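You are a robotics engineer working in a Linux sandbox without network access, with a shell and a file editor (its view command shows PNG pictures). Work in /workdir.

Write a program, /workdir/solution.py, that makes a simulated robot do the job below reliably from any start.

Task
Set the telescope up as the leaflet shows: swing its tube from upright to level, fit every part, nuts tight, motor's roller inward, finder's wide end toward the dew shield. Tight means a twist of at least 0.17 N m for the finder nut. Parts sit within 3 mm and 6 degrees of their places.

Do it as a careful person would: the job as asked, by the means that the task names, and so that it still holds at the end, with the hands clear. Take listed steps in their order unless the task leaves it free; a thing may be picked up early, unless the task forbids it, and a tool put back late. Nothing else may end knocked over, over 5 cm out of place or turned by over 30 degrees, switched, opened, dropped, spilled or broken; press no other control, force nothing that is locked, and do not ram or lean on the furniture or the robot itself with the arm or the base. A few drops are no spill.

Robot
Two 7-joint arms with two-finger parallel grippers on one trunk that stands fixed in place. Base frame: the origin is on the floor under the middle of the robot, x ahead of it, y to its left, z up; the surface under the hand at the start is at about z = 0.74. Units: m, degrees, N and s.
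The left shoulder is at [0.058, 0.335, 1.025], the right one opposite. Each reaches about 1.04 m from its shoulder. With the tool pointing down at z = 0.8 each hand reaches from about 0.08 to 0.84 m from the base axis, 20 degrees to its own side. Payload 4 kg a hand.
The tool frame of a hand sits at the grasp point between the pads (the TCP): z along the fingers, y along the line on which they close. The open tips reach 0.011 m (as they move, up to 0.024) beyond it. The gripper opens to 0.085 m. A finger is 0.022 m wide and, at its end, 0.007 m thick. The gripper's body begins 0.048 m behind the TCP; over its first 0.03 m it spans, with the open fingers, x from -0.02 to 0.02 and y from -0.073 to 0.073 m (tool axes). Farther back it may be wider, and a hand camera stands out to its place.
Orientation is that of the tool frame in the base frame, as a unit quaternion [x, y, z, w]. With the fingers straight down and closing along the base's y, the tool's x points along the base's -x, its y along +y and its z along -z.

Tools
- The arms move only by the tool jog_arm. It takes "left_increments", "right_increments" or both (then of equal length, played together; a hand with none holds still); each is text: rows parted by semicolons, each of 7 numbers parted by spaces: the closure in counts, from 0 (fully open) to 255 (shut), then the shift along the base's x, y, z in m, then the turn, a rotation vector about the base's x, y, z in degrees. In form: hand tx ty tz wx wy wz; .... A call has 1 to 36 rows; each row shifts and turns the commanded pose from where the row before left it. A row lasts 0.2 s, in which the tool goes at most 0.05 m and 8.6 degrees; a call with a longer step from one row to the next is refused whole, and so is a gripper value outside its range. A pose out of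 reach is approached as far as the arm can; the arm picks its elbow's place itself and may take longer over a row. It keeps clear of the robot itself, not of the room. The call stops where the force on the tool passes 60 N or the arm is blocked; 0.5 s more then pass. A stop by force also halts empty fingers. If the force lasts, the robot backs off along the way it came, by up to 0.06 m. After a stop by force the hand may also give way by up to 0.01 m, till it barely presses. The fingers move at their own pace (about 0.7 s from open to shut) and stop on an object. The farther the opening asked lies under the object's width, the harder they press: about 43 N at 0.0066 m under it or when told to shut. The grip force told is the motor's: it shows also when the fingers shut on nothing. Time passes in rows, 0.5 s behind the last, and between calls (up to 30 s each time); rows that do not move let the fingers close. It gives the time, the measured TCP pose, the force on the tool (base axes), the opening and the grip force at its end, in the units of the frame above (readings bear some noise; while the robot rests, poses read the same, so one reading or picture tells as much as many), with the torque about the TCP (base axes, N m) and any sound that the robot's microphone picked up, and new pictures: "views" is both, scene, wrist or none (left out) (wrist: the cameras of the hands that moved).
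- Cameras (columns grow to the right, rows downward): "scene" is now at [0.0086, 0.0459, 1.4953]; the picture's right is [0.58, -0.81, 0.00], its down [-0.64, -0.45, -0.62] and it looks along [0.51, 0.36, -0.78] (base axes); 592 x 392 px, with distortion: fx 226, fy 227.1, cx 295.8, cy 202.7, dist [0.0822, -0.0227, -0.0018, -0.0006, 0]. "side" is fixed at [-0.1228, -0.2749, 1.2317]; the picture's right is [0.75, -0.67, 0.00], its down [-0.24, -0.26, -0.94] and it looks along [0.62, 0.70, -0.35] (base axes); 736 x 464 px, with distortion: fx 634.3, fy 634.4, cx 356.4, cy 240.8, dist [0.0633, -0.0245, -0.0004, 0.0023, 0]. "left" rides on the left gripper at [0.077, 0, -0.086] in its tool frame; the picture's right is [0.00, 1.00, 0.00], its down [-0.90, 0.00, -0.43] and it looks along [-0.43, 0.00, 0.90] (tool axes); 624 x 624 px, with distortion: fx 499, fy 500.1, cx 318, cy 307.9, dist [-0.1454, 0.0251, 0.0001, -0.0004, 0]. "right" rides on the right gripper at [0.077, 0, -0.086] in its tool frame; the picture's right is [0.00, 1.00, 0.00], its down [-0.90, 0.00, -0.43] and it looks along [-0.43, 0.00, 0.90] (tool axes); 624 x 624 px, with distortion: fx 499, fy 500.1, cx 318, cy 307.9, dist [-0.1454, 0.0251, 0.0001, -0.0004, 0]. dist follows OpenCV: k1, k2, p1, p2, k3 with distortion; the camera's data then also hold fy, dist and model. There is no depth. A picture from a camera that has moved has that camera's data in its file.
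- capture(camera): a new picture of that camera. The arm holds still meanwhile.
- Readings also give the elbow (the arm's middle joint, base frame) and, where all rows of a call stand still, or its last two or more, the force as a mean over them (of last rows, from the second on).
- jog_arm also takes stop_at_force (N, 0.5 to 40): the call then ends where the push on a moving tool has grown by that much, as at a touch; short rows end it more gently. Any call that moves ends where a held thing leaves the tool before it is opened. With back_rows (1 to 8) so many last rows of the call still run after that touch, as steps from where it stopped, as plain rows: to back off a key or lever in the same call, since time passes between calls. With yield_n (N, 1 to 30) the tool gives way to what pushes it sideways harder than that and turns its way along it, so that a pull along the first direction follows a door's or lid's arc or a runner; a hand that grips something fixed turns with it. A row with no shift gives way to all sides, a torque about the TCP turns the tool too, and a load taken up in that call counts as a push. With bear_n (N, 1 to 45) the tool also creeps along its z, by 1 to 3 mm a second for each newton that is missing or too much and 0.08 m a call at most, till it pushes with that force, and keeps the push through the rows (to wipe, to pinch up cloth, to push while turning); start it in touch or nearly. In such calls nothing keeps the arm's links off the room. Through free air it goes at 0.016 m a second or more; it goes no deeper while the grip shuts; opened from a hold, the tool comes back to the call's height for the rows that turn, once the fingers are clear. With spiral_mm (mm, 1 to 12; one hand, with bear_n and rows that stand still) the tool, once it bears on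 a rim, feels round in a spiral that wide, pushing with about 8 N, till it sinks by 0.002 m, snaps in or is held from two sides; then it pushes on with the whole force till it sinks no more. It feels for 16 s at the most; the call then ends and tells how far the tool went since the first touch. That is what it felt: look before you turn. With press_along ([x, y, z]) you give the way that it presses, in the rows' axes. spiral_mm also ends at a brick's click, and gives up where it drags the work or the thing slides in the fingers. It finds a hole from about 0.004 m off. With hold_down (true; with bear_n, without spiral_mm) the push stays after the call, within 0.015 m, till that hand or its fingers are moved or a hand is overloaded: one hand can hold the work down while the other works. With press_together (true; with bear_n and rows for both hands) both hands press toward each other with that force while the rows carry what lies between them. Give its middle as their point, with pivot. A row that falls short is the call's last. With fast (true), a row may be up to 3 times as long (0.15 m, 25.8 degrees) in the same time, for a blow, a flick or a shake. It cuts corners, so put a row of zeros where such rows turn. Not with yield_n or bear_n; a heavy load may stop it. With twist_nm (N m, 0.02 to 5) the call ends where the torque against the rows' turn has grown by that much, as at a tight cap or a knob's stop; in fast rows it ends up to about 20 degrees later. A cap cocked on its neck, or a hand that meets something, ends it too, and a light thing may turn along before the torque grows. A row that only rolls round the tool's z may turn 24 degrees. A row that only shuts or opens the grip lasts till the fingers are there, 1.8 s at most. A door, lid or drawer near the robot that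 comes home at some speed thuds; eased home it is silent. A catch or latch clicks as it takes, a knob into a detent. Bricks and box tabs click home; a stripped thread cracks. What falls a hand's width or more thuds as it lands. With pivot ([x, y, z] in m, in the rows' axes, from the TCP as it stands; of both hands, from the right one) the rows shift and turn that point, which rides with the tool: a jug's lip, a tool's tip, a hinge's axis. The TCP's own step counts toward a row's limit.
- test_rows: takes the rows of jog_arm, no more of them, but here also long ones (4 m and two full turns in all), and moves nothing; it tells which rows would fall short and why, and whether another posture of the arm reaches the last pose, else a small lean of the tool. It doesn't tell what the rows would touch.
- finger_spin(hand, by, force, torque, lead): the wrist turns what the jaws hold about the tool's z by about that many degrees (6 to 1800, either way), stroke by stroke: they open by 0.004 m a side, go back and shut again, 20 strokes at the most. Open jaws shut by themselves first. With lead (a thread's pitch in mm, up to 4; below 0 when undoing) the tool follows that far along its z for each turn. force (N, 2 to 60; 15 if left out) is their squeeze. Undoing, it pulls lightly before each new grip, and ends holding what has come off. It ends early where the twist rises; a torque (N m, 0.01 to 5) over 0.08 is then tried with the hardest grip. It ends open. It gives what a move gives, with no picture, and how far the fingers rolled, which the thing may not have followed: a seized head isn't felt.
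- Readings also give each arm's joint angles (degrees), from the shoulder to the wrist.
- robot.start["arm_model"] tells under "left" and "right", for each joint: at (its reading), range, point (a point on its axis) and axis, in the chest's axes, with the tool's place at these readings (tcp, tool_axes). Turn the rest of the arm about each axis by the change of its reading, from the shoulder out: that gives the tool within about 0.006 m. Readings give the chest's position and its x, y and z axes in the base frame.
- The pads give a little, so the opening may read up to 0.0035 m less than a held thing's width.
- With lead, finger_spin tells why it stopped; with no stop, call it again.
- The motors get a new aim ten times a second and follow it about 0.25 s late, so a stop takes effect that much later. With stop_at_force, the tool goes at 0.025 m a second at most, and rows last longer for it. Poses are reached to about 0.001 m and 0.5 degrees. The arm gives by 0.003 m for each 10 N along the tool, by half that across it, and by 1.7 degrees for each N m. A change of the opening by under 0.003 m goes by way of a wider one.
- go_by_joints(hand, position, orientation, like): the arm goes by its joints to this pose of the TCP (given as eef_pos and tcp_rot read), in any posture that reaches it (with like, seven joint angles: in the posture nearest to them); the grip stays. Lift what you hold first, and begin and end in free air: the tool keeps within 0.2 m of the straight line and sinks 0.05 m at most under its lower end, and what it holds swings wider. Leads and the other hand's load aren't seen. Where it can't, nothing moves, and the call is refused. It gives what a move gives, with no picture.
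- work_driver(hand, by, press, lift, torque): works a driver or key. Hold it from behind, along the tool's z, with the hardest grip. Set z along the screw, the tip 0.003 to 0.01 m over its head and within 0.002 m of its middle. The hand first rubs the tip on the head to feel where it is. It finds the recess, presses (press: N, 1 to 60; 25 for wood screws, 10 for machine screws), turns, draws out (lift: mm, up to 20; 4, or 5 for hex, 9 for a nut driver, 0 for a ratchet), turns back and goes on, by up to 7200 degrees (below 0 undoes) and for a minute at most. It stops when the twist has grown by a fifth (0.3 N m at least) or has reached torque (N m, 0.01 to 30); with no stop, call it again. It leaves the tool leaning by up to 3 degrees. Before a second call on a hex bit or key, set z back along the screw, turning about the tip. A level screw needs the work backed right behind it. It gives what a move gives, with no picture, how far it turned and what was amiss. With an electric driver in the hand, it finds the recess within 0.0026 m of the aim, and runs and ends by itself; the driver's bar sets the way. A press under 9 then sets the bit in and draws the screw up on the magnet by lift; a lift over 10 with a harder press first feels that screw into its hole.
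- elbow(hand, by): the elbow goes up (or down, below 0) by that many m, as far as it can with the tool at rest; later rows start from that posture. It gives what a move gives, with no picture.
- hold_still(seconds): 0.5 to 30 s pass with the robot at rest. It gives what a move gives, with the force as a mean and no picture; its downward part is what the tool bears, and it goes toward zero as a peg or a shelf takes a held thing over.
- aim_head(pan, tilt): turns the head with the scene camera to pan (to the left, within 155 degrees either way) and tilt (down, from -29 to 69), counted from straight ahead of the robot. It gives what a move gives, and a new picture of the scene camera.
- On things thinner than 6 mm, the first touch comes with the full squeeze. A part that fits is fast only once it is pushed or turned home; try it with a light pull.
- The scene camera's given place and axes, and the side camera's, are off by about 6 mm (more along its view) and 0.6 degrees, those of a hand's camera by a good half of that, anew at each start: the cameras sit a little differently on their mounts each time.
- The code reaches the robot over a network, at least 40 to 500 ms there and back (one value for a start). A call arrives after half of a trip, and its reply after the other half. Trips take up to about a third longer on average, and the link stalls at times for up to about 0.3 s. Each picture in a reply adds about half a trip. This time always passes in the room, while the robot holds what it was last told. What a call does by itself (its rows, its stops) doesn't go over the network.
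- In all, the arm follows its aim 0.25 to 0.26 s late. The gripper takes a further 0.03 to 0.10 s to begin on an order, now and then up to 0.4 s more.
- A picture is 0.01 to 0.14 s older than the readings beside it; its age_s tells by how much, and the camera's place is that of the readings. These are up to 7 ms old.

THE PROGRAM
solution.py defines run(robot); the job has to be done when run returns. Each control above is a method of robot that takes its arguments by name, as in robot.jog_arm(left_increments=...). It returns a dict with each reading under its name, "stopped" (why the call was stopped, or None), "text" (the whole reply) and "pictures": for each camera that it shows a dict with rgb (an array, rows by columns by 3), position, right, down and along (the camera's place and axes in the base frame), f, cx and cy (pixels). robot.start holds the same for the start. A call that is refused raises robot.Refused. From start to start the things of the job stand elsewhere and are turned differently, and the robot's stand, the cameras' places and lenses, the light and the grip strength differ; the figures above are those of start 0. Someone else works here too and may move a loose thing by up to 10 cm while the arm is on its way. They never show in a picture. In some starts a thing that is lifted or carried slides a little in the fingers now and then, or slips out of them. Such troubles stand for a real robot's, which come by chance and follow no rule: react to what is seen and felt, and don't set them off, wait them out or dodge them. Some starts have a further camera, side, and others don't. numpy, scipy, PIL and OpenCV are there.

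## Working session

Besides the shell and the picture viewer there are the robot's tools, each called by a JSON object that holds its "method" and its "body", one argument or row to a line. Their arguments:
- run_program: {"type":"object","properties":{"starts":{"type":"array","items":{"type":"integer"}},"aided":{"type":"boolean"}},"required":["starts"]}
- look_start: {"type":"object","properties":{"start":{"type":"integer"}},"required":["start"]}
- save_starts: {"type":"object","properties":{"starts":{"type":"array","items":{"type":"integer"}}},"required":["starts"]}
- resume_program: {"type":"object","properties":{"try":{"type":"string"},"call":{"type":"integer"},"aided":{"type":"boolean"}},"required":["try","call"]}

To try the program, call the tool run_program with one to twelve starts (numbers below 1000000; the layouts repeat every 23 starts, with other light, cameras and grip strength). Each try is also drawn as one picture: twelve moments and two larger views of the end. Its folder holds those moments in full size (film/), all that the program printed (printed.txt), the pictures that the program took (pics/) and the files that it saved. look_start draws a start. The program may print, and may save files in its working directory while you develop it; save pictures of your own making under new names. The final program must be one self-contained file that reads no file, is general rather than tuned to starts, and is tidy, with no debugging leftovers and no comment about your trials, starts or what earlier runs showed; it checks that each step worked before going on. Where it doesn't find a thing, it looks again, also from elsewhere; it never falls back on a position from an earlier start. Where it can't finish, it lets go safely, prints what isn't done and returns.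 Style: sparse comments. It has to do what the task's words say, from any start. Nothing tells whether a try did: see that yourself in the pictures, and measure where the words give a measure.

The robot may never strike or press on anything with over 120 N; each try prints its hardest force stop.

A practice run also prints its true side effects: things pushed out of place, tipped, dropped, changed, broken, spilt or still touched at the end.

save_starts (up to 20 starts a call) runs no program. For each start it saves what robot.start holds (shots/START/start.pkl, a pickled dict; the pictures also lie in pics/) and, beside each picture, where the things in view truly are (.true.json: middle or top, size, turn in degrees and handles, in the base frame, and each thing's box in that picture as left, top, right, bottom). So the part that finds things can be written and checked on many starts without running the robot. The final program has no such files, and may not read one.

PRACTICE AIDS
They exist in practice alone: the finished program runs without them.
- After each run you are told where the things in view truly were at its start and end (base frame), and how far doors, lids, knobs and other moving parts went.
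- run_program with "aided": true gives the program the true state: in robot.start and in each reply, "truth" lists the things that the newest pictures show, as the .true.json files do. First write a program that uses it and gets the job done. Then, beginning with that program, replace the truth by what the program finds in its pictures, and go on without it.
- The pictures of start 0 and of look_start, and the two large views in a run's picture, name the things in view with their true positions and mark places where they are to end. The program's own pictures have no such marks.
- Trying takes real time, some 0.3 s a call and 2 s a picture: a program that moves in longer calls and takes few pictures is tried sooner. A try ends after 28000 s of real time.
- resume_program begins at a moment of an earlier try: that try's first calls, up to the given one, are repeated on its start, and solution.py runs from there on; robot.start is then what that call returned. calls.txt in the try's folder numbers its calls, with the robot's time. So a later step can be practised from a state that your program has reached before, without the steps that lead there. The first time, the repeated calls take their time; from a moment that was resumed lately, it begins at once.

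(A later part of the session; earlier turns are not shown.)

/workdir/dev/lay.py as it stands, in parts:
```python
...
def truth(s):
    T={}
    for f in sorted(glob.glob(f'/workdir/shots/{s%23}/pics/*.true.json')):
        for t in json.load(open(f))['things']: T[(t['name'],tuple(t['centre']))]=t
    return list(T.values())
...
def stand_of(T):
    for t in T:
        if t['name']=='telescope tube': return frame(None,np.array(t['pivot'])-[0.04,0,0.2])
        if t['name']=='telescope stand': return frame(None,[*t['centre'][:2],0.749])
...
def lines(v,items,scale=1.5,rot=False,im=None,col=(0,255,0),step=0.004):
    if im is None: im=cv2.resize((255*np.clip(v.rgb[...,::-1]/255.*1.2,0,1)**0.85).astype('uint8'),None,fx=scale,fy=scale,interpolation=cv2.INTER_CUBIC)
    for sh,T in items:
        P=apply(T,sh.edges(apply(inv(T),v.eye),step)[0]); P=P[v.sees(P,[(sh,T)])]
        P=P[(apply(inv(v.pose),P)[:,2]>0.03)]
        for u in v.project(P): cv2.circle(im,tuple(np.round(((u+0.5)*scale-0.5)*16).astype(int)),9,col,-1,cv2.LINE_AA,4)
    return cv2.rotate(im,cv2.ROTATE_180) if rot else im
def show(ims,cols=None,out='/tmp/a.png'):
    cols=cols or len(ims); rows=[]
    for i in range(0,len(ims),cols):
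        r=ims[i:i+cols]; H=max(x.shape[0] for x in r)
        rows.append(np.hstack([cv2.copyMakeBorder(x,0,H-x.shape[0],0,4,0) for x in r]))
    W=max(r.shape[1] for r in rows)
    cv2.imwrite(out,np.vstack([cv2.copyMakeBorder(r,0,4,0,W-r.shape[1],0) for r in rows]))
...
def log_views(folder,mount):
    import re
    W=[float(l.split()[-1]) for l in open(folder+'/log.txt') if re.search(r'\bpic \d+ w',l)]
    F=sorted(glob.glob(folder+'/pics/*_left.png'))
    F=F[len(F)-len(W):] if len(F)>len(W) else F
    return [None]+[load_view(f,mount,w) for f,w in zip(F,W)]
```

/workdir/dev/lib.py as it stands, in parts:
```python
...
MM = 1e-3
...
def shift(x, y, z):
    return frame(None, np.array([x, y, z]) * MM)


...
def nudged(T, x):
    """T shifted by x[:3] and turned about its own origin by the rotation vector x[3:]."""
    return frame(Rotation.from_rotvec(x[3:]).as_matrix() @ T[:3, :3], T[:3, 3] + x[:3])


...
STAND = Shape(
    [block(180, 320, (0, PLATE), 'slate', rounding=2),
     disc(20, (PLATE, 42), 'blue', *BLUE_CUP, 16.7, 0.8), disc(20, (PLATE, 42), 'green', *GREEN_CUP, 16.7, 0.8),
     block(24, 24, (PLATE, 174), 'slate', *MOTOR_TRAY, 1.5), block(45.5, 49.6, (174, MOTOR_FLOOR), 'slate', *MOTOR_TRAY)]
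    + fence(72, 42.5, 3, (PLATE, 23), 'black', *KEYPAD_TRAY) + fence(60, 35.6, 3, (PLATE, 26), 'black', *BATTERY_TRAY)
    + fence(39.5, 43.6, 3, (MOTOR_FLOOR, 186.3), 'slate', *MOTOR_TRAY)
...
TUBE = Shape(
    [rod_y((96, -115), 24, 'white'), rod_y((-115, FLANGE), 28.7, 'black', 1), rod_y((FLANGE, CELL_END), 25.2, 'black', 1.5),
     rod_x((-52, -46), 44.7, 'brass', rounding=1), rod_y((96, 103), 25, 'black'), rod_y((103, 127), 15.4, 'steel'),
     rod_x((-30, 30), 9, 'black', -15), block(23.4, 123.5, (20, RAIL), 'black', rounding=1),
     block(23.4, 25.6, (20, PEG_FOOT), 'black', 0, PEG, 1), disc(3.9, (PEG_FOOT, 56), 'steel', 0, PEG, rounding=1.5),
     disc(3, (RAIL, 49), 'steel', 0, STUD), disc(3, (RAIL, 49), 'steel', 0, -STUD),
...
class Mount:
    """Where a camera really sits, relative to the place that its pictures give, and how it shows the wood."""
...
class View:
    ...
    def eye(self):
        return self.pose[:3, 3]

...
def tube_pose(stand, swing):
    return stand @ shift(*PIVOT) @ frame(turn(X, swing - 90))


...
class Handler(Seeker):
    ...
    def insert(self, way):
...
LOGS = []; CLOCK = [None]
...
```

```bash
cd /workdir && grep -v -e " pic " -e confirm runs/012_start39/log.txt | sed 's/support //; s/  */ /g' | cut -c1-420
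```

```text
 15 lag jog_arm [-1.1 1.2 0.9 -0.1 0.0 0.1] [43.0 0.0 -1.0 100.0 53.0 96.0 -107.0]
 36 lag jog_arm [-1.9 1.2 0.4 0.0 0.0 -0.3] [-80.0 42.0 -3.0 116.0 -69.0 52.0 89.0]
 45 calibrated [-0.2 -0.1 1.1 -0.7 -10.2 -0.1 4.7 0.9 1.4 0.0 1.6]
 45 take keypad grip 0.94 way 0.568 lean 24 q [-37.9 43.0 0.0 84.2 11.8 74.5 23.6]
 57 lag jog_arm [-1.2 -0.7 0.0 0.0 0.1 0.0] [-37.0 43.0 2.0 84.0 11.0 74.0 24.0]
 58 lag jog_arm [-0.6 -1.0 0.9 0.3 -0.1 -0.1] [-37.0 43.0 2.0 84.0 11.0 74.0 24.0]
 62 lag jog_arm [-1.8 -1.6 0.3 0.3 -0.1 -0.1] [-38.0 47.0 3.0 94.0 12.0 60.0 23.0]
 65 lag jog_arm [-0.4 -1.2 -0.2 0.2 -0.2 -0.1] [-38.0 47.0 3.0 94.0 12.0 60.0 23.0]
 65 shut 40 of 40 force [0.0 -0.5 -0.1]
 67 lag jog_arm [-0.2 -1.1 0.5 0.0 0.0 -0.0] [-38.0 41.0 2.0 92.0 11.0 68.0 25.0]
 67 hold [0.6 0.1 -0.3 0.1 -0.1 0.2] 0.806
 79 lag jog_arm [1.9 -0.8 0.7 -0.2 0.1 -0.2] [-45.0 26.0 -11.0 131.0 -65.0 10.0 -82.0]
 79 hold [0.7 -0.0 -0.6 0.0 -0.2 -0.1] 0.849
 79 stand [1.5 -1.1 -0.0 -0.0 0.0] swing -0.0102 0.599 0
 80 lag jog_arm [0.8 -1.5 -0.1 0.2 0.1 0.0] [-54.0 31.0 -25.0 132.0 -72.0 0.0 -74.0]
 80 hold [0.0 0.0 -0.1 -0.0 -0.0 0.0] 0.849
 80 stand [0.7 -0.5 -0.0 0.0 0.0] swing -0.0102 0.589 0
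 81 lag jog_arm [-0.6 -1.0 0.6 0.1 0.1 -0.0] [-60.0 34.0 -33.0 132.0 -70.0 -5.0 -75.0]
 81 steer [0.6 1.0 -0.6 -0.1 -0.1 0.0]
 82 lag jog_arm [0.2 -1.3 1.1 0.2 0.1 -0.1] [-60.0 35.0 -34.0 132.0 -70.0 -6.0 -75.0]
 82 steer [-0.7 0.5 -0.6 -0.1 -0.0 0.1]
 83 lag jog_arm [0.4 -0.7 1.5 0.3 0.1 -0.2] [-60.0 35.0 -34.0 132.0 -70.0 -6.0 -75.0]
 83 steer [-0.3 -0.5 -0.5 -0.1 -0.0 0.1]
 85 in: lacking 7.72 stopped in row 3 F force [-0.1 -0.6 0.0] off [0.3 1.3 7.7 -0.2 -0.5 0.2]
 90 spiral: lacking 0.221 force [-1.1 0.6 1.2] off [-3.3 0.7 0.2 -0.0 0.2 -0.2] left joints allow a turn about the tool's z of: [360.0, -110.0] | the left tool went since the first touch: [-0.0039, -0.0008, -0.0074] | stopped in row 4 (left hand): it sank and bears again, or is held from two sides; the commanded pose is now the measured one
 94 lag jog_arm [0.5 1.5 -0.7 0.0 -0.1 0.0] [-39.0 16.0 2.0 133.0 -51.0 20.0 -93.0]
 94 stand [-1.2 1.9 0.0 -0.2 0.1] swing 0.116 0.633 0.619
 94 keypad seated [-2.7 0.7 0.1] 1.68 0.268
 94 take battery pack grip 1.46 way 0.372 lean 12 q [-56.8 51.4 0.0 60.1 -7.6 78.1 -36.0]
 96 lag jog_arm [0.4 1.7 -1.1 0.0 0.0 0.0] [-39.0 16.0 2.0 133.0 -51.0 20.0 -93.0]
 98 lag jog_arm [-2.1 -0.1 -1.1 0.1 -0.3 0.2] [-46.0 -2.0 12.0 138.0 -34.0 36.0 -95.0]
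 103 lag jog_arm [0.4 0.9 -0.9 -0.1 -0.1 -0.2] [-56.0 52.0 1.0 60.0 -8.0 78.0 -35.0]
 104 lag jog_arm [0.3 1.9 -0.2 -0.3 0.0 -0.1] [-56.0 51.0 1.0 60.0 -8.0 78.0 -35.0]
 108 lag jog_arm [-0.4 0.2 -1.4 -0.3 0.0 -0.1] [-56.0 55.0 -0.0 69.0 -8.0 66.0 -35.0]
 110 lag jog_arm [-1.1 0.2 -0.5 -0.2 0.0 -0.1] [-56.0 55.0 -0.0 69.0 -8.0 65.0 -35.0]
 110 shut 58 of 58 force [0.3 0.7 -0.8]
 112 lag jog_arm [-1.0 1.1 -0.6 -0.1 -0.1 -0.1] [-56.0 51.0 0.0 66.0 -8.0 72.0 -36.0]
 112 hold [-0.4 0.2 -1.3 -0.2 2.4 0.1] 0.775
 115 hold [0.7 0.1 -0.5 0.1 0.4 -0.1] 0.8
 115 stand [-0.6 3.2 0.0 0.2 -0.2] swing -0.0953 0.601 0.946
 116 hold [0.1 -0.2 -0.2 0.4 -0.1 -0.1] 0.808
 116 stand [-0.6 -0.1 0.0 -0.0 -0.1] swing -0.185 0.562 0.941
 117 lag jog_arm [1.3 1.2 0.8 0.2 -0.0 0.2] [-45.0 47.0 1.0 82.0 -13.0 62.0 -38.0]
 117 steer [-1.3 -1.2 -0.8 -0.2 0.0 -0.2]
 118 lag jog_arm [1.3 0.8 1.5 0.2 -0.2 -0.1] [-45.0 47.0 0.0 82.0 -13.0 62.0 -37.0]
 118 steer [-0.3 0.2 -0.8 -0.0 0.2 0.3]
 119 steer [0.4 1.4 2.0 0.4 -0.1 -0.1]
 121 in: lacking 11.6 stopped in row 3 F force [-0.5 -0.4 0.6] off [-0.2 0.1 11.6 0.2 -0.0 0.0]
 126 spiral: lacking 1.22 force [-0.1 -0.6 0.9] off [0.2 -3.0 1.2 1.0 0.5 0.1] left joints allow a turn about the tool's z of: [270.0, -170.0] | the left tool went since the first touch: [0.0002, -0.0034, -0.0104] | stopped in row 4 (left hand): it sank and bears again, or is held from two sides; the commanded pose is now the measured one
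 129 stand [0.0 -3.7 -0.0 -0.0 -0.2] swing -0.409 0.717 0.698
 129 battery pack seated [-0.9 -2.0 0.3] 0.715 0.484
 129 take blue eyepiece grip 0.16 way 0.273 lean 12 q [2.0 16.5 0.0 122.3 1.0 53.2 3.3]
 136 lag jog_arm [-1.2 0.8 0.6 0.2 -0.1 0.1] [-45.0 18.0 4.0 79.0 -10.0 93.0 -41.0]
 145 lag jog_arm [0.6 0.6 -1.1 0.3 -0.0 -0.1] [2.0 27.0 0.0 131.0 2.0 34.0 3.0]
 147 shut 36.2 of 36 force [-0.3 1.3 -0.7]
 150 hold [-1.2 -0.0 -0.5 0.2 -2.3 -0.0] 0.576
 160 lag jog_arm [0.9 -0.3 -1.5 0.1 -0.1 -0.2] [-15.0 21.0 7.0 118.0 -15.0 34.0 -131.0]
 160 hold [0.7 0.0 0.2 -0.1 1.5 0.0] 0.682
 160 stand [0.3 0.1 -0.0 -0.0 0.0] swing -0.409 0.75 0
 161 lag jog_arm [-0.1 -0.3 -1.5 -0.0 0.3 -0.3] [-17.0 23.0 5.0 120.0 -18.0 29.0 -127.0]
 161 hold [-0.0 -0.0 -0.1 0.0 -0.0 -0.0] 0.658
 161 stand [0.2 0.3 -0.0 -0.0 0.0] swing -0.409 0.757 0
 162 lag jog_arm [1.0 -0.5 -1.3 -0.0 0.3 -0.1] [-18.0 24.0 4.0 121.0 -19.0 28.0 -127.0]
 162 steer [-1.0 0.5 1.3 0.0 -0.3 0.1]
 163 lag jog_arm [1.2 0.2 -0.3 0.3 0.0 -0.2] [-18.0 24.0 4.0 121.0 -19.0 27.0 -126.0]
 163 steer [-0.5 -0.5 -0.7 -0.3 0.2 0.1]
 164 lag jog_arm [0.7 0.1 -1.1 -0.2 0.0 -0.3] [-19.0 24.0 4.0 121.0 -20.0 27.0 -126.0]
 164 steer [0.4 -0.0 0.7 0.4 0.0 0.2]
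 167 in: lacking 0.544 stopped in row 10 F force [0.1 -0.1 0.5] off [-0.5 -0.2 0.5 0.2 -0.2 0.4]
 170 lag jog_arm [-1.5 -1.2 0.3 0.0 0.0 0.0] [-17.0 22.0 6.0 122.0 -20.0 27.0 -126.0]
 171 lag jog_arm [-1.0 -0.9 -0.3 -0.0 -0.0 -0.0] [-15.0 15.0 9.0 120.0 -16.0 37.0 -130.0]
 171 stand [-0.0 -0.0 -0.0 0.1 0.0] swing -0.409 0.756 0
 171 blue eyepiece seated [-2.3 0.3 1.1] 1.88 0.757
 171 take green eyepiece grip 0 way 0.0274 lean 0.000115 q [-33.0 16.8 0.0 121.0 0.0 42.1 143.0]
 173 lag jog_arm [-1.1 -0.9 -0.2 0.1 0.1 0.0] [-15.0 15.0 9.0 119.0 -16.0 37.0 -130.0]
 195 lag jog_arm [-0.5 -1.0 0.6 -0.1 0.0 0.2] [-34.0 28.0 -2.0 127.0 2.0 25.0 141.0]
 196 lag jog_arm [-0.6 -1.0 0.7 -0.1 0.0 0.2] [-34.0 28.0 -2.0 127.0 2.0 25.0 141.0]
 196 shut 36.8 of 36 force [-0.4 0.3 -0.2]
 198 hold [-2.6 -0.3 0.7 0.4 -1.1 -0.0] 0.637
 203 hold [0.4 0.0 -0.2 -0.0 0.3 -0.0] 0.68
 203 stand [-0.1 0.7 0.0 -0.0 -0.5] swing -0.923 0.727 0.538
 204 hold [0.0 0.0 0.0 0.0 0.1 -0.0] 0.676
 204 stand [0.3 -0.7 -0.0 -0.0 -0.1] swing -1.04 0.713 0.8
 205 lag jog_arm [0.0 0.9 0.9 -0.1 -0.1 0.3] [-8.0 28.0 -1.0 113.0 1.0 40.0 142.0]
 205 steer [-0.0 -0.9 -0.9 0.1 0.1 -0.3]
 206 lag jog_arm [0.2 1.7 0.4 -0.2 -0.2 -0.1] [-8.0 28.0 -1.0 113.0 1.0 40.0 142.0]
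 206 steer [-0.1 -1.0 0.2 0.1 0.1 0.3]
 206 steer [0.4 0.5 0.5 0.1 0.1 0.2]
 210 in: lacking 0.358 stopped in row 10 F force [1.5 0.4 0.0] off [-0.2 -0.9 0.4 0.4 0.2 0.3]
 214 stand [-0.3 0.8 0.0 0.1 0.3] swing -0.737 0.731 0.504
 214 green eyepiece seated [-1.0 -1.2 1.1] 1.3 0.653
 214 swing 1.26 [0.4 0.7 -0.6] [-0.9 0.0 -0.5]
 224 stand [-1.0 0.9 -0.0 -0.1 0.6] swing -0.0899 0.66 0.683
 228 lag jog_arm [-1.2 -0.8 -1.0 0.0 0.0 -0.2] [-47.0 31.0 -1.0 71.0 -42.0 93.0 110.0]
 230 shut 50.5 [2.3 0.8 0.0]
 232 lag jog_arm [-0.1 1.9 -0.2 0.1 0.0 0.9] [-41.0 24.0 0.0 77.0 -37.0 83.0 108.0]
 234 lag jog_arm [-0.1 2.7 0.7 -0.1 -0.0 1.0] [-34.0 18.0 0.0 83.0 -30.0 74.0 104.0]
 236 lag jog_arm [-0.1 2.6 1.7 -0.1 -0.2 0.9] [-26.0 13.0 -1.0 89.0 -20.0 64.0 97.0]
 238 lag jog_arm [-0.0 2.3 2.6 -0.0 -0.4 1.0] [-16.0 10.0 -2.0 94.0 -7.0 56.0 84.0]
 240 lag jog_arm [0.0 1.1 2.4 -0.2 -0.5 0.7] [-6.0 9.0 -2.0 100.0 10.0 50.0 68.0]
 242 lag jog_arm [-0.1 0.4 2.2 -0.4 -0.6 0.6] [4.0 11.0 -2.0 104.0 28.0 48.0 49.0]
 244 lag jog_arm [0.3 -0.7 1.8 -0.1 -0.7 0.5] [15.0 15.0 -0.0 107.0 44.0 51.0 31.0]
 246 lag jog_arm [-0.0 -1.2 1.5 -0.5 -0.7 0.1] [23.0 21.0 1.0 110.0 55.0 55.0 18.0]
 248 lag jog_arm [0.1 -1.7 1.4 -0.3 -0.7 0.0] [29.0 28.0 3.0 111.0 61.0 60.0 9.0]
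 253 stand [0.5 -1.7 -0.1 0.0 0.1] swing 90.1 0.757 0.681
 253 take roller motor grip 0 way 0.008 lean 0.213 q [-61.0 58.2 0.0 44.7 0.2 77.0 -2.2]
 266 lag jog_arm [0.6 0.1 -1.3 0.2 0.1 0.0] [-61.0 64.0 -0.0 47.0 0.0 69.0 -2.0]
 268 shut 42.1 of 42 force [0.4 0.1 0.5]
 270 lag jog_arm [-1.4 0.0 0.4 0.0 -0.1 0.0] [-61.0 61.0 -0.0 44.0 0.0 76.0 -2.0]
 270 hold [-0.6 -0.2 -0.7 -0.0 -0.3 0.2] 0.665
 275 lag jog_arm [-1.5 1.3 -0.3 -0.1 -0.1 0.0] [-30.0 24.0 0.0 84.0 1.0 73.0 30.0]
 275 hold [0.1 0.0 -0.2 -0.0 -0.1 -0.2] 0.75
 275 stand [0.0 0.0 0.0 -0.1 -0.5] swing 89.5 0.587 0.666
 276 hold [0.2 0.0 -0.1 0.0 0.0 0.0] 0.726
 276 stand [-0.2 0.2 0.0 -0.0 0.3] swing 89.8 0.591 0.648
 278 lag jog_arm [-0.1 1.2 0.8 -0.2 -0.1 -0.1] [-30.0 25.0 0.0 87.0 1.0 69.0 30.0]
 278 steer [0.1 -1.2 -0.8 0.2 0.1 0.1]
 278 lag jog_arm [0.3 1.1 0.4 0.0 0.1 -0.2] [-29.0 25.0 0.0 87.0 1.0 69.0 30.0]
 278 steer [-0.3 -0.2 0.3 -0.2 -0.2 0.2]
 280 in: lacking 1.01 stopped in row 5 F force [0.1 0.1 -1.7] off [0.5 -0.3 1.0 0.2 0.2 -0.2]
 284 lag jog_arm [-1.0 0.9 0.3 -0.0 -0.1 -0.0] [-29.0 22.0 1.0 77.0 1.0 82.0 30.0]
 284 stand [0.6 -0.2 0.0 0.1 -0.2] swing 89.6 0.608 0.722
 284 roller motor seated [0.2 -0.2 0.1] 0.647 0.626
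 284 take dew shield grip 0 way 0.00194 lean 0.000115 q [-41.2 60.5 0.0 38.4 -0.0 81.0 -48.8]
 286 lag jog_arm [-1.2 0.6 0.6 0.0 0.0 0.0] [-29.0 22.0 1.0 77.0 1.0 82.0 30.0]
 293 lag jog_arm [0.3 -1.1 -1.4 -0.2 0.1 -0.2] [-41.0 61.0 2.0 38.0 -2.0 81.0 -48.0]
 294 lag jog_arm [0.2 -1.3 -0.7 0.1 -0.0 -0.1] [-41.0 60.0 2.0 39.0 -2.0 81.0 -48.0]
 298 lag jog_arm [0.6 -2.1 -2.2 0.1 -0.0 -0.1] [-40.0 65.0 2.0 45.0 -2.0 70.0 -48.0]
 300 lag jog_arm [0.5 -2.2 -1.4 0.2 0.1 -0.1] [-40.0 65.0 2.0 45.0 -2.0 70.0 -48.0]
 300 shut 58.9 of 58.6 force [-0.1 -0.2 -0.7]
 302 hold [2.3 -0.3 -1.1 0.0 -0.2 -0.1] 0.768
 311 hold [0.0 -0.0 0.0 -0.0 0.0 0.0] 0.845
 311 stand [0.4 0.4 0.0 -0.2 -0.1] swing 89.6 0.905 0.768
 312 hold [0.1 -0.0 -0.0 -0.0 0.0 -0.0] 0.719
 312 stand [-0.2 0.9 0.0 -0.0 0.1] swing 89.7 0.783 0.759
 313 steer [-0.2 -0.2 0.4 -0.0 0.2 0.1]
 314 steer [-0.2 0.0 0.6 -0.0 0.2 0.1]
 314 steer [-0.1 0.3 -0.4 0.3 -0.3 -0.4]
 319 in: lacking 4.92 stopped in row 16 F force [0.5 -1.1 0.2] off [-0.4 -4.9 0.3 0.3 0.2 -0.1]
 336 spiral: lacking 4.6 force [-8.2 -7.3 3.0] off [2.6 -4.6 -0.7 -0.9 1.2 0.1] left joints allow a turn about the tool's z of: [310.0, -140.0] | the left tool went since the first touch: [0.0029, 0.0002, -0.001]
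 339 lag jog_arm [4.2 5.2 -0.3 0.6 -1.2 0.0] [-3.0 27.0 2.0 83.0 -3.0 70.0 -84.0]
 340 lag jog_arm [-1.2 -0.1 -0.5 -0.1 -0.1 0.0] [-3.0 25.0 3.0 76.0 -3.0 79.0 -84.0]
 340 stand [0.9 -1.6 -0.0 0.1 -0.1] swing 89.5 0.748 0.638
 340 dew shield seated [1.4 -4.9 -2.4] 1.63 0.41
 340 take counterweight grip 0.46 way 0.548 lean 12 q [-23.7 22.7 0.0 119.0 -3.1 50.0 -9.1]
 347 lag jog_arm [-1.2 -0.0 -0.3 0.0 0.0 0.0] [-3.0 25.0 3.0 76.0 -3.0 80.0 -84.0]
 355 lag jog_arm [0.5 -0.1 -1.2 0.1 0.2 -0.2] [-23.0 23.0 0.0 119.0 -3.0 50.0 -9.0]
 360 lag jog_arm [0.3 -0.4 -1.1 -0.2 -0.1 -0.1] [-24.0 33.0 -0.0 126.0 -5.0 32.0 -7.0]
 361 shut 32.1 of 32 force [-0.9 -0.4 1.4]
 364 lag jog_arm [0.2 0.1 -1.9 -0.2 -0.1 -0.1] [-23.0 24.0 0.0 124.0 -4.0 44.0 -8.0]
 364 hold [0.4 -0.2 -1.6 0.2 0.1 -0.0] 0.783
 372 hold [0.0 -0.0 0.0 0.3 -0.2 -0.1] 0.832
 372 stand [-1.1 -0.7 0.0 0.2 0.2] swing 89.8 0.767 0.718
 373 hold [-0.2 0.0 0.2 -0.0 -0.1 0.0] 0.816
 373 stand [0.6 0.2 0.0 -0.1 0.0] swing 89.8 0.775 0.735
 374 lag jog_arm [-0.1 1.2 -0.5 -0.0 -0.0 -0.1] [-4.0 25.0 -2.0 77.0 12.0 78.0 90.0]
 374 steer [0.1 -1.2 0.5 0.0 0.0 0.1]
 375 steer [0.5 0.7 -0.5 0.1 0.1 0.1]
 376 steer [-0.3 -0.2 0.3 0.0 0.0 0.1]
 379 in: lacking 0.142 stopped in row 12 F force [-0.7 -0.1 0.0] off [0.4 -0.0 0.1 0.1 -0.0 -0.1]
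 382 lag jog_arm [-0.8 -0.2 0.9 0.0 0.0 0.0] [-3.0 25.0 -2.0 77.0 13.0 78.0 89.0]
 383 stand [-0.6 -0.3 -0.0 -0.0 -0.5] swing 89.3 0.73 0.715
 383 counterweight seated [-0.1 -0.5 -0.7] 0.464 0.65
 383 take finder bracket grip 0 way 2.31e-05 lean 0.000115 q [-50.1 36.7 0.0 88.8 0.0 54.5 51.0]
 389 lag jog_arm [-2.2 0.7 0.6 0.0 0.2 -0.3] [-50.0 37.0 1.0 89.0 -0.0 55.0 52.0]
 390 lag jog_arm [-1.5 0.1 0.3 0.0 -0.3 -0.2] [-50.0 37.0 1.0 89.0 -0.0 55.0 52.0]
 394 lag jog_arm [-0.8 0.1 1.1 0.0 -0.2 -0.2] [-50.0 44.0 1.0 93.0 -0.0 43.0 52.0]
 396 lag jog_arm [-0.7 0.1 1.5 0.0 -0.2 -0.2] [-50.0 44.0 1.0 93.0 -0.0 43.0 52.0]
 396 shut 16.8 of 17 force [0.2 -0.3 0.3]
 398 hold [0.6 0.6 1.8 -0.6 -0.6 0.1] 0.801
 408 hold [0.3 -0.1 -0.6 0.1 0.6 0.0] 0.849
 408 stand [0.5 1.0 0.0 0.0 0.3] swing 89.6 0.648 0.706
 409 hold [-0.0 0.0 0.0 -0.1 -0.1 -0.0] 0.845
 409 stand [0.1 0.1 0.1 0.1 0.2] swing 89.9 0.658 0.676
 411 steer [0.7 -0.2 -0.0 0.2 -0.1 0.3]
 412 steer [-0.6 0.1 0.6 -0.1 0.4 -0.2]
 412 steer [0.4 0.7 -0.2 0.2 -0.1 -0.2]
 416 in: lacking 0.243 stopped in row 9 F force [0.6 0.5 0.6] off [0.3 0.6 0.2 -0.1 0.1 -0.3]
 419 lag jog_arm [-0.4 -1.0 -0.9 0.0 0.0 0.0] [-20.0 28.0 2.0 59.0 -1.0 93.0 -69.0]
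 419 stand [-0.1 0.3 -0.0 -0.1 -0.5] swing 89.3 0.68 0.722
 419 finder bracket seated [0.2 0.8 -0.8] 0.357 0.834
 419 take finder nut grip 0.3 way 0.614 lean 0.000115 q [2.2 20.9 0.0 120.6 0.0 38.5 -24.2]
 422 lag jog_arm [-0.5 -0.9 -1.1 0.0 0.0 0.0] [-20.0 29.0 2.0 59.0 -1.0 93.0 -69.0]
 428 lag jog_arm [0.3 0.0 1.3 0.3 0.1 0.3] [2.0 21.0 -1.0 120.0 1.0 39.0 -26.0]
 432 lag jog_arm [0.0 0.4 1.5 0.3 0.2 0.3] [2.0 33.0 -0.0 125.0 1.0 22.0 -26.0]
 434 lag jog_arm [-0.1 0.7 1.6 -0.1 -0.2 -0.2] [1.0 33.0 -1.0 125.0 1.0 22.0 -25.0]
 434 shut 23.8 of 25 force [0.3 -0.3 -1.0]
 436 hold [1.4 -0.0 -0.7 -0.0 0.7 0.0] 0.936
 449 hold [0.1 -0.0 0.2 0.0 0.4 -0.0] 0.851
 449 stand [-0.4 -1.1 0.0 -0.2 0.2] swing 89.5 0.695 0.655
 450 hold [0.1 0.0 -0.2 0.0 -0.0 -0.0] 0.839
 450 stand [0.5 0.6 0.0 -0.1 0.3] swing 89.8 0.688 0.627
 451 steer [0.5 -0.0 0.6 -0.1 -0.0 -0.0]
 452 steer [-0.6 -0.8 -0.6 -0.1 -0.0 -0.0]
 452 steer [0.6 0.5 0.2 -0.1 -0.0 -0.0]
 453 hold [1.0 0.2 27.0] 0.73
 455 on: lacking 7.34 stopped in row 5 F force [-1.0 -0.1 -0.5] off [-0.2 -0.0 7.3 0.1 0.0 0.0]
 526 spin: lacking 4.94 force [-0.1 0.0 0.2] [154.7] fingers rolled: 930.0 | strokes: 6
 526 nut at [-0.6 0.0 4.6 -0.2 1.1 165.1]
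 588 spin: lacking 3.04 force [-0.1 0.3 -0.5] [175.6] fingers rolled: 760.0 | strokes: 5
 588 nut at [-0.4 0.6 2.3 0.5 0.9 124.9]
 640 spin: lacking 1.74 force [0.8 -0.2 0.3] [82.2] fingers rolled: 476.0 | strokes: 5 | stopped: the twist at the wrist rose to the torque asked for
 640 nut at [0.2 -0.8 1.5 0.8 -2.1 -125.1]
 643 lag jog_arm [-1.2 -1.2 0.1 0.0 -0.0 -0.2] [-36.0 30.0 -35.0 73.0 16.0 82.0 83.0]
 644 stand [-0.4 -0.7 -0.0 0.2 -0.6] swing 89.2 0.712 0.724
 644 finder nut seated [-0.1 -1.1 1.6] 1.61 0.868
 644 take finder nut grip 0.3 way 0.608 lean 0.000115 q [15.3 58.2 0.0 47.2 -0.0 74.6 -46.3]
 659 lag jog_arm [0.3 -1.7 0.1 0.1 0.2 -0.3] [15.0 64.0 -1.0 52.0 0.0 65.0 -46.0]
 661 lag jog_arm [0.3 -1.6 0.5 -0.1 0.1 -0.3] [15.0 64.0 -1.0 52.0 0.0 65.0 -46.0]
 661 shut 24 of 25 force [0.3 0.0 0.5]
 663 lag jog_arm [-1.6 0.4 -0.9 -0.1 0.1 -0.3] [15.0 59.0 -0.0 50.0 0.0 71.0 -46.0]
 663 hold [2.3 0.2 -1.5 0.2 1.0 0.0] 0.925
 663 finder nut TROUBLE no way
```

```bash
cd /workdir
grep -n -e " pic " runs/012_start39/log.txt | awk '{printf "%s@%s ",$4,$2}'; cat > /tmp/t.py <<'E'
import sys; sys.path.insert(0,'/workdir/dev')
from lay import *
m=Mount(); m.pose=nudged(np.eye(4),np.array([-0.1,4.7,0.9,1.4,0.0,1.6])*MM); V=log_views('/workdir/runs/012_start39',m); S=stand_of(truth(16))@shift(-.2,-.1,1.1)
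def rm(i,sw=0,S=S):
    v=V[i]; v.rgb=(255*(v.rgb/255.)**0.7).astype('uint8'); return lines(v,[(STAND,S),(TUBE,tube_pose(S,sw))],1.0)
S2=S@shift(1,-1,0)
show([rm(12),rm(18),rm(44,90),rm(45,90,S2),rm(50,90,S2),rm(57,90,S2)],3)
E
rm -f /tmp/a.png; python3 /tmp/t.py
```

```text
1@12 2@21 3@24 4@27 5@33 6@36 7@45 8@57 9@62 10@67 11@79 12@80 13@94 14@103 15@108 16@112 17@115 18@116 19@129 20@140 21@145 22@150 23@160 24@161 25@171 26@190 27@195 28@198 29@203 30@204 31@214 32@224 33@253 34@261 35@266 36@270 37@275 38@276 39@284 40@293 41@298 42@302 43@311 44@312 45@340 46@355 47@360 48@364 49@372 50@373 51@383 52@389 53@394 54@398 55@408 56@409 57@419 58@428 59@432 60@436 61@449 62@450 63@455 64@526 65@588 66@640 67@644 68@654 69@659 70@663 
```

View /tmp/a.png

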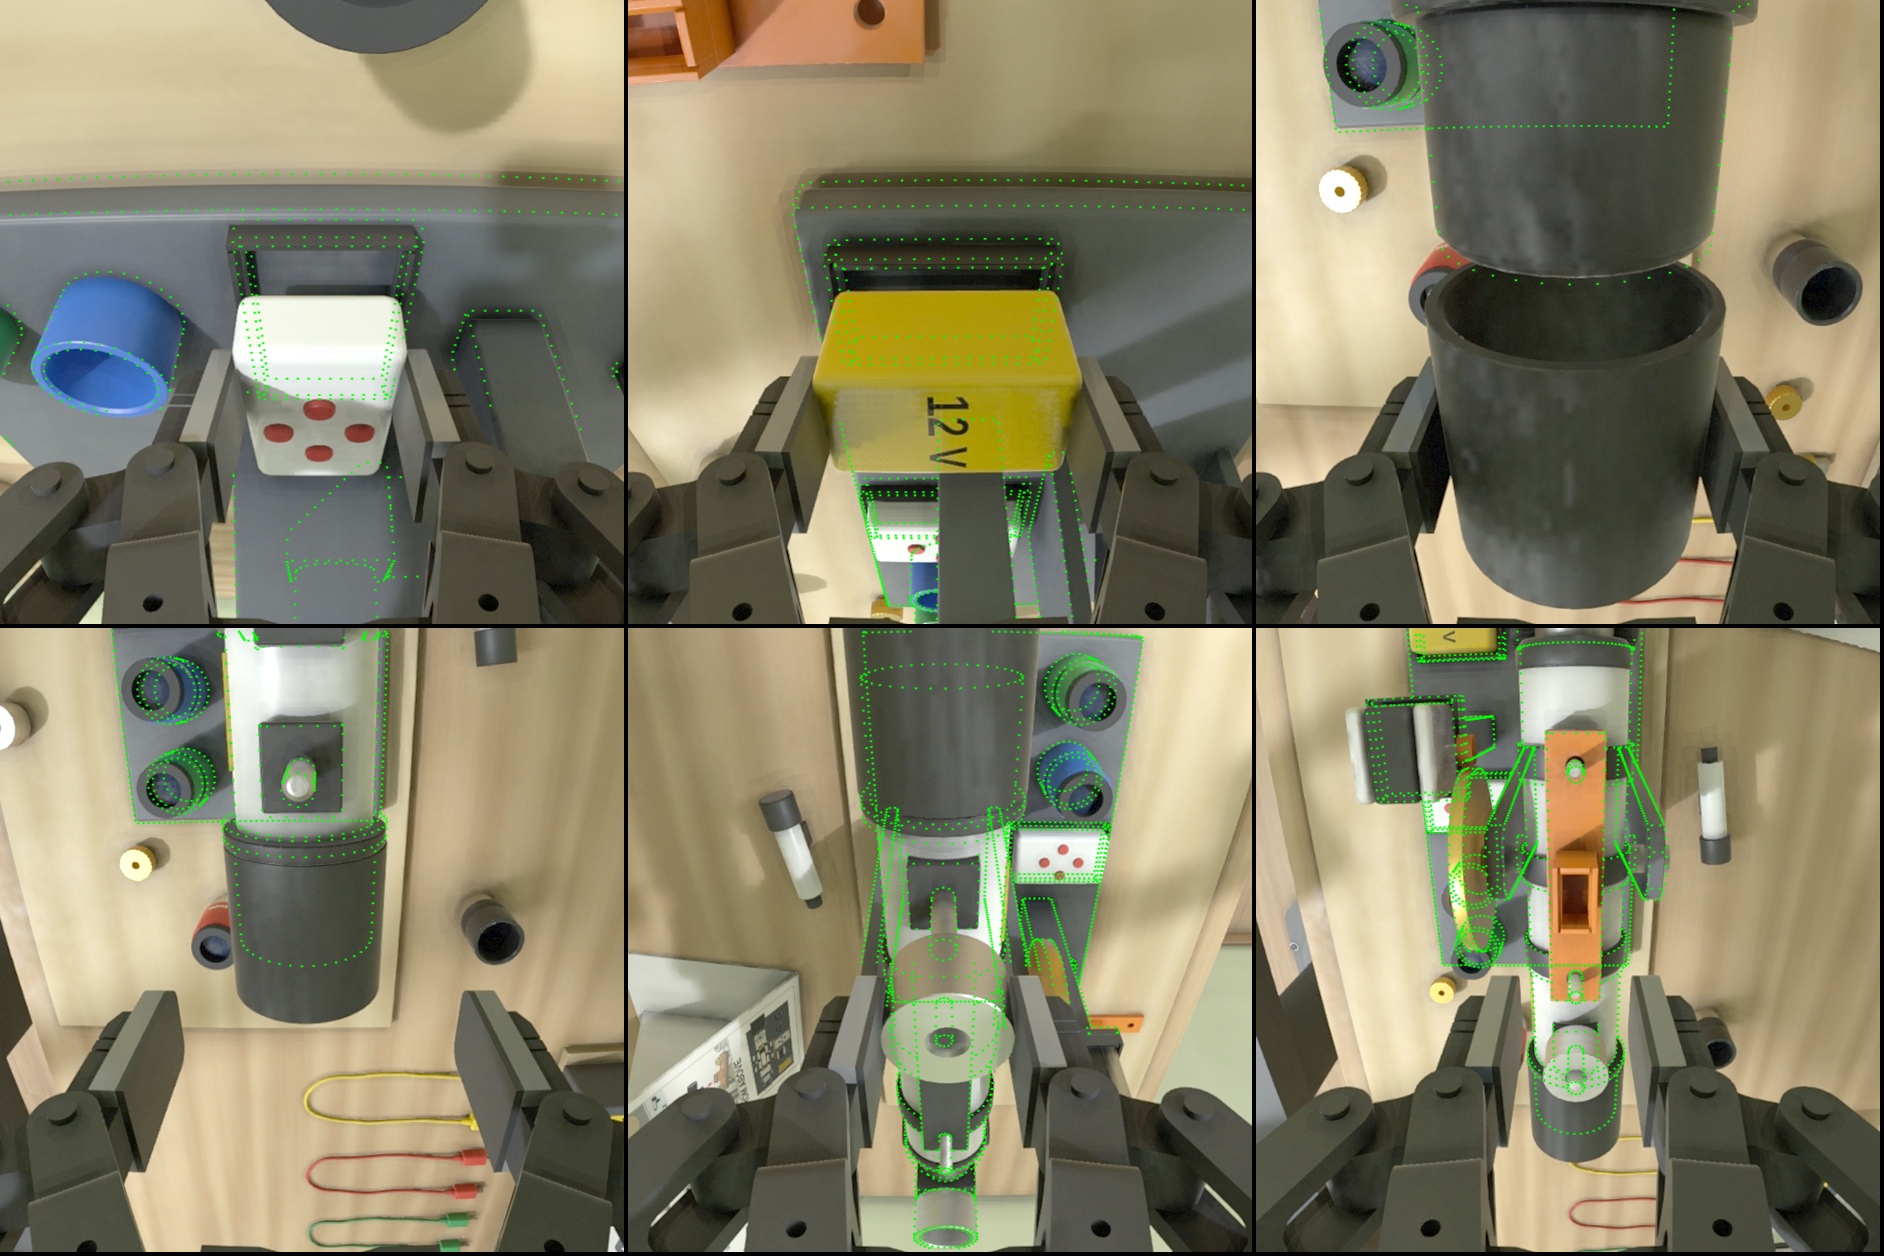

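```bash
cd /workdir && cat dev/calib.py | cut -c1-220; sed -n 1,200p dev/fit3.py | cut -c1-200 | head -30
```

```text
"""parametric model fitting (dev)"""
import os; os.environ['OMP_NUM_THREADS']=os.environ['OPENBLAS_NUM_THREADS']='1'
import sys,pickle,glob
import numpy as np,cv2
exec(''.join(open(f'/workdir/src/{n}').read() for n in ('a_geom.py','b_model.py','c_view.py')))
NOM=frame(np.array([[0,1,0],[-0.9022,0,-0.4313],[-0.4313,0,0.9022]]).T,[0.077,0,-0.086])
def load(f,mount,width=0.085,cam='left'):
    p=pickle.load(open(f,'rb'))['pictures'][cam]
    v=View(p,mount); v.tool=v.given@inv(NOM); v.width=width; v.fingers=[(hand_shape(width),v.tool)]; v.name=f
    return v
def draw(v,items,scale=2,crop=None,gain=1.5,blockers=None,dots=False):
    im=cv2.resize((255*np.clip(v.rgb[...,::-1]/255.*gain,0,1)**0.75).astype('uint8'),None,fx=scale,fy=scale,interpolation=cv2.INTER_CUBIC)
    U=[]
    for sh,T in items:
        o=Outline(v,sh,T,[i for i in (blockers or items) if i[0] is not sh],3)
        s=o.support(T) if len(o.uv) else []
        for u,k in zip(o.uv,s):
            cv2.circle(im,tuple(np.round(((u+0.5)*scale-0.5)*16).astype(int)),12,(0,255,0) if k>0.35 else (255,0,255),-1,cv2.LINE_AA,4)
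        U.append(o.uv)
    if crop is True:
        U=np.vstack(U); crop=(*np.maximum(U.min(0)-12,0).astype(int),*(U.max(0)+12).astype(int))
    if crop: im=im[int(crop[1]*scale):int(crop[3]*scale),int(crop[0]*scale):int(crop[2]*scale)]
    return cv2.rotate(im,cv2.ROTATE_180)
def show(ims,cols=None,out='/tmp/a.png'):
    cols=cols or len(ims); rows=[]
    for i in range(0,len(ims),cols):
        r=ims[i:i+cols]; H=max(x.shape[0] for x in r)
        rows.append(np.hstack([cv2.copyMakeBorder(x,0,H-x.shape[0],0,4,0) for x in r]))
    W=max(r.shape[1] for r in rows)
    cv2.imwrite(out,np.vstack([cv2.copyMakeBorder(r,0,4,0,W-r.shape[1],0) for r in rows]))
def pfit(build,P,free,views,mounts=(),sigmas=(6,4,3,2,1.5,1.2,1,1),step=1.937e-3,prior=5.0):
    """build(P,view)-> list of (shape,T); free: names; mounts: list of Mount to free"""
    P=dict(P); P0=dict(P); n=len(free)+6*len(mounts)
    def key(s): return (s.corners.tobytes(),s.rounding) if isinstance(s,Hull) else (s.middle.tobytes(),s.half,s.radius,s.bore,s.rounding)
    def one(s,eye):
        t=Shape.__new__(Shape); t.solids=[s]; return t.edges(eye,step)[2]
    def pts(items,v,idx,items0,cache):
        out=[]
        for j,((sh,T),i,(sh0,T0)) in enumerate(zip(items,idx,items0)):
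            eye=apply(inv(T0),v.eye)
            if j not in cache: cache[j]=[one(s,eye) for s in sh0.solids]
            L=[]
            for s,s0,b in zip(sh.solids,sh0.solids,cache[j]):
                if key(s)!=key(s0):
                    c=one(s,eye)
                    if c.shape==b.shape: b=c
                L.append(b)
            out.append(apply(T,np.vstack(L)[i]))
        return out
    for sg in sigmas:
        base=build(P); pert=[build({**P,k:P[k]+0.002}) for k in free]
        Js=[];gs=[]
        for v in views:
            items=base(v)
            os=[Outline(v,sh,T,[i for i in items if i[0] is not sh],int(2.5*sg+2),step) for sh,T in items]
            idx=[o.index for o in os]
            cache={}; dP=[pts(b(v),v,idx,items,cache) for b in pert]
            for j,(o,(sh,T)) in enumerate(zip(os,items)):
                if not len(o.uv): continue
                W,S=o.slopes(T); J=np.zeros((len(W),n))
                for k in range(len(free)): J[:,k]=((dP[k][j]-W)*S).sum(1)/0.002
                if v.mount in mounts:
                    m=len(free)+6*list(mounts).index(v.mount); R=v.given[:3,:3]
                    J[:,m:m+3]=-S@R*1e-3; J[:,m+3:m+6]=-np.cross(W-v.eye,S)@R*np.radians(1)
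                J[np.abs(J)>300]=0
                Js.append(J); gs.append((o.peaks,o.strength,o.trust))
        J=np.vstack(Js); pk=np.vstack([g[0] for g in gs]); st=np.vstack([g[1] for g in gs]); tr=np.concatenate([g[2] for g in gs])
        x=np.zeros(n); pw=np.r_[np.full(len(free),1/prior**2),np.full(6*len(mounts),1/25.)]
        x0=np.r_[[P0[k]-P[k] for k in free],np.zeros(6*len(mounts))]
        for it in range(40):
            gap=pk-(J@x)[:,None]; like=st*np.exp(-0.5*(gap/sg)**2); tot=like.sum(1)
            r=(like*gap).sum(1)/(tot+1e-9); w=tr*tot/(tot+0.25)/sg**2/6
            H=(J*w[:,None]).T@J+np.diag(pw)
            x+=np.linalg.solve(H,(J*w[:,None]).T@r+pw*(x0-x))
        for k,name in enumerate(free): P[name]+=x[k]
        for i,m in enumerate(mounts):
            y=x[len(free)+6*i:][:6]; m.pose=nudged(m.pose,np.r_[y[:3]*1e-3,np.radians(y[3:])])
    sd=np.sqrt(np.diag(np.linalg.inv(H)))
    print(' '.join(f'{k}={P[k]:.2f}({s:.2f})' for k,s in zip(free,sd)))
    for m in mounts: print('mount',np.round(m.pose[:3,3]*1e3,2),np.round(np.degrees(rotvec(m.pose)),3))
    print('rms',np.sqrt((w*r*r).sum()/w.sum()),'support',like.max(1).mean())
    return P
from calib import *
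_,mp=pickle.load(open('stand2.pkl','rb')); m=Mount(); m.pose=mp
L=lambda r,i:load(f'../runs/00{r}_start0/{i if isinstance(i,str) else "v%02d"%i}.pkl',m)
rx=lambda a,b,r,c,z,bore=0,rounding=0:Ring((a,0,z),(b,0,z),r,c,bore,rounding)
def pose(P,c,yaw,R=np.eye(3)): return frame(turn(Z,yaw+P['yaw'])@R,np.array(c)+np.array([P['x'],P['y'],P['z']])*MM)
def go(name,P,f,c,yaw,V,fixed=(),R=np.eye(3),sym=False):
    P=dict(P,x=0,y=0,z=0,yaw=0); print(name)
    def build(P):
        s=Shape(f(type('p',(),P))); T=pose(P,c,yaw,R); return lambda v:[(s,T)]
    P=pfit(build,P,['x','y']+([] if sym else ['yaw']),V,sigmas=(5,3,2),step=0.737e-3,prior=1)
    P=pfit(build,P,[k for k in P if k not in fixed and not(sym and k=='yaw')],V,sigmas=(2,1.5,1,1),step=0.737e-3,prior=2)
eye=lambda c,h:lambda p:[disc(15.85,(0,p.bh),'steel',rounding=1),disc(p.r,(p.bh,p.h1),c,rounding=p.q),disc(p.cr,(p.h1,h),'black',bore=p.cb,rounding=p.q2)]
go('red',dict(bh=21,r=18.2,h1=60,cr=17,cb=11,q=1.5,q2=0.5),eye('red',66),[0.445,0.115,0.749],0,[L(5,17),L(6,'f_100'),L(5,9),L(6,4),L(6,'f_255')],sym=True)
go('barlow',dict(bh=22,r2=19.8,cb=16.3,q=1),lambda p:[disc(15.85,(0,p.bh),'steel',rounding=1),disc(p.r2,(p.bh,38),'black',rounding=p.q),disc(p.r2,(38,60),'black',bore=p.cb,rounding=p.q)],[0.422,0.371,
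go('motor',dict(l=38,bl=22,rr=6.5,r0=25,r1=33,q=2.5,q2=2.5,bw=41),lambda p:[block(p.bl,p.bw,(21-p.bw/2,21+p.bw/2),'black',rounding=p.q2),box((p.bl/2,p.l/2),(-21,21),(0,42),'alloy',p.q),box((-p.l/2,-p.
go('keypad',dict(h=20,a=13,b=11,r=3.6,q=3,bh=21.5),lambda p:[block(70,40,(0,p.h),'white',rounding=p.q)]+[disc(p.r,(p.h,p.bh),'red',x,y) for x,y in ((p.a,0),(-p.a,0),(0,p.b),(0,-p.b))],[0.395,0.575,0.7
go('battery',dict(q=3),lambda p:[block(58,34,(0,34),'yellow',rounding=p.q)],[0.361,0.765,0.749],-33,[L(5,12),L(5,13)])
go('dew',dict(l=60,r=29.3,q=0.7),lambda p:[rx(-p.l/2,p.l/2,p.r,'black',0,26,p.q)],[0.62,0.725,0.7815],90,[L(6,6),L(6,7),L(5,0),L(6,3)])
go('finder',dict(fl=20,az=32,r=10.2,wr=13.2,w0=22,w1=44,e0=-40,e1=-52,er=6.8,q=1),lambda p:[block(p.fl,10,(0,24),'black',rounding=p.q),rx(p.e0,p.w0,p.r,'white',p.az,0,p.q),rx(p.w0,p.w1,p.wr,'black',p.
```

```bash
cd /workdir && cat > /tmp/t.py <<'E'
import sys; sys.path.insert(0,'/workdir/dev')
from lay import *
m=Mount(); m.pose=nudged(np.eye(4),np.array([-0.1,4.7,0.9,1.4,0.0,1.6])*MM); V=log_views('/workdir/runs/012_start39',m); S=stand_of(truth(16))@shift(-.2,-.1,1.1)
def rm(i,sw=0,S=S,crop=None,sc=1.5):
    v=V[i]; v.rgb=(255*(v.rgb/255.)**0.7).astype('uint8'); im=lines(v,[(STAND,S),(TUBE,tube_pose(S,sw))],sc,step=0.006)
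    return im
show([rm(6),rm(7)],2)
E
rm -f /tmp/a.png; python3 /tmp/t.py
```

```text
(no output)
```

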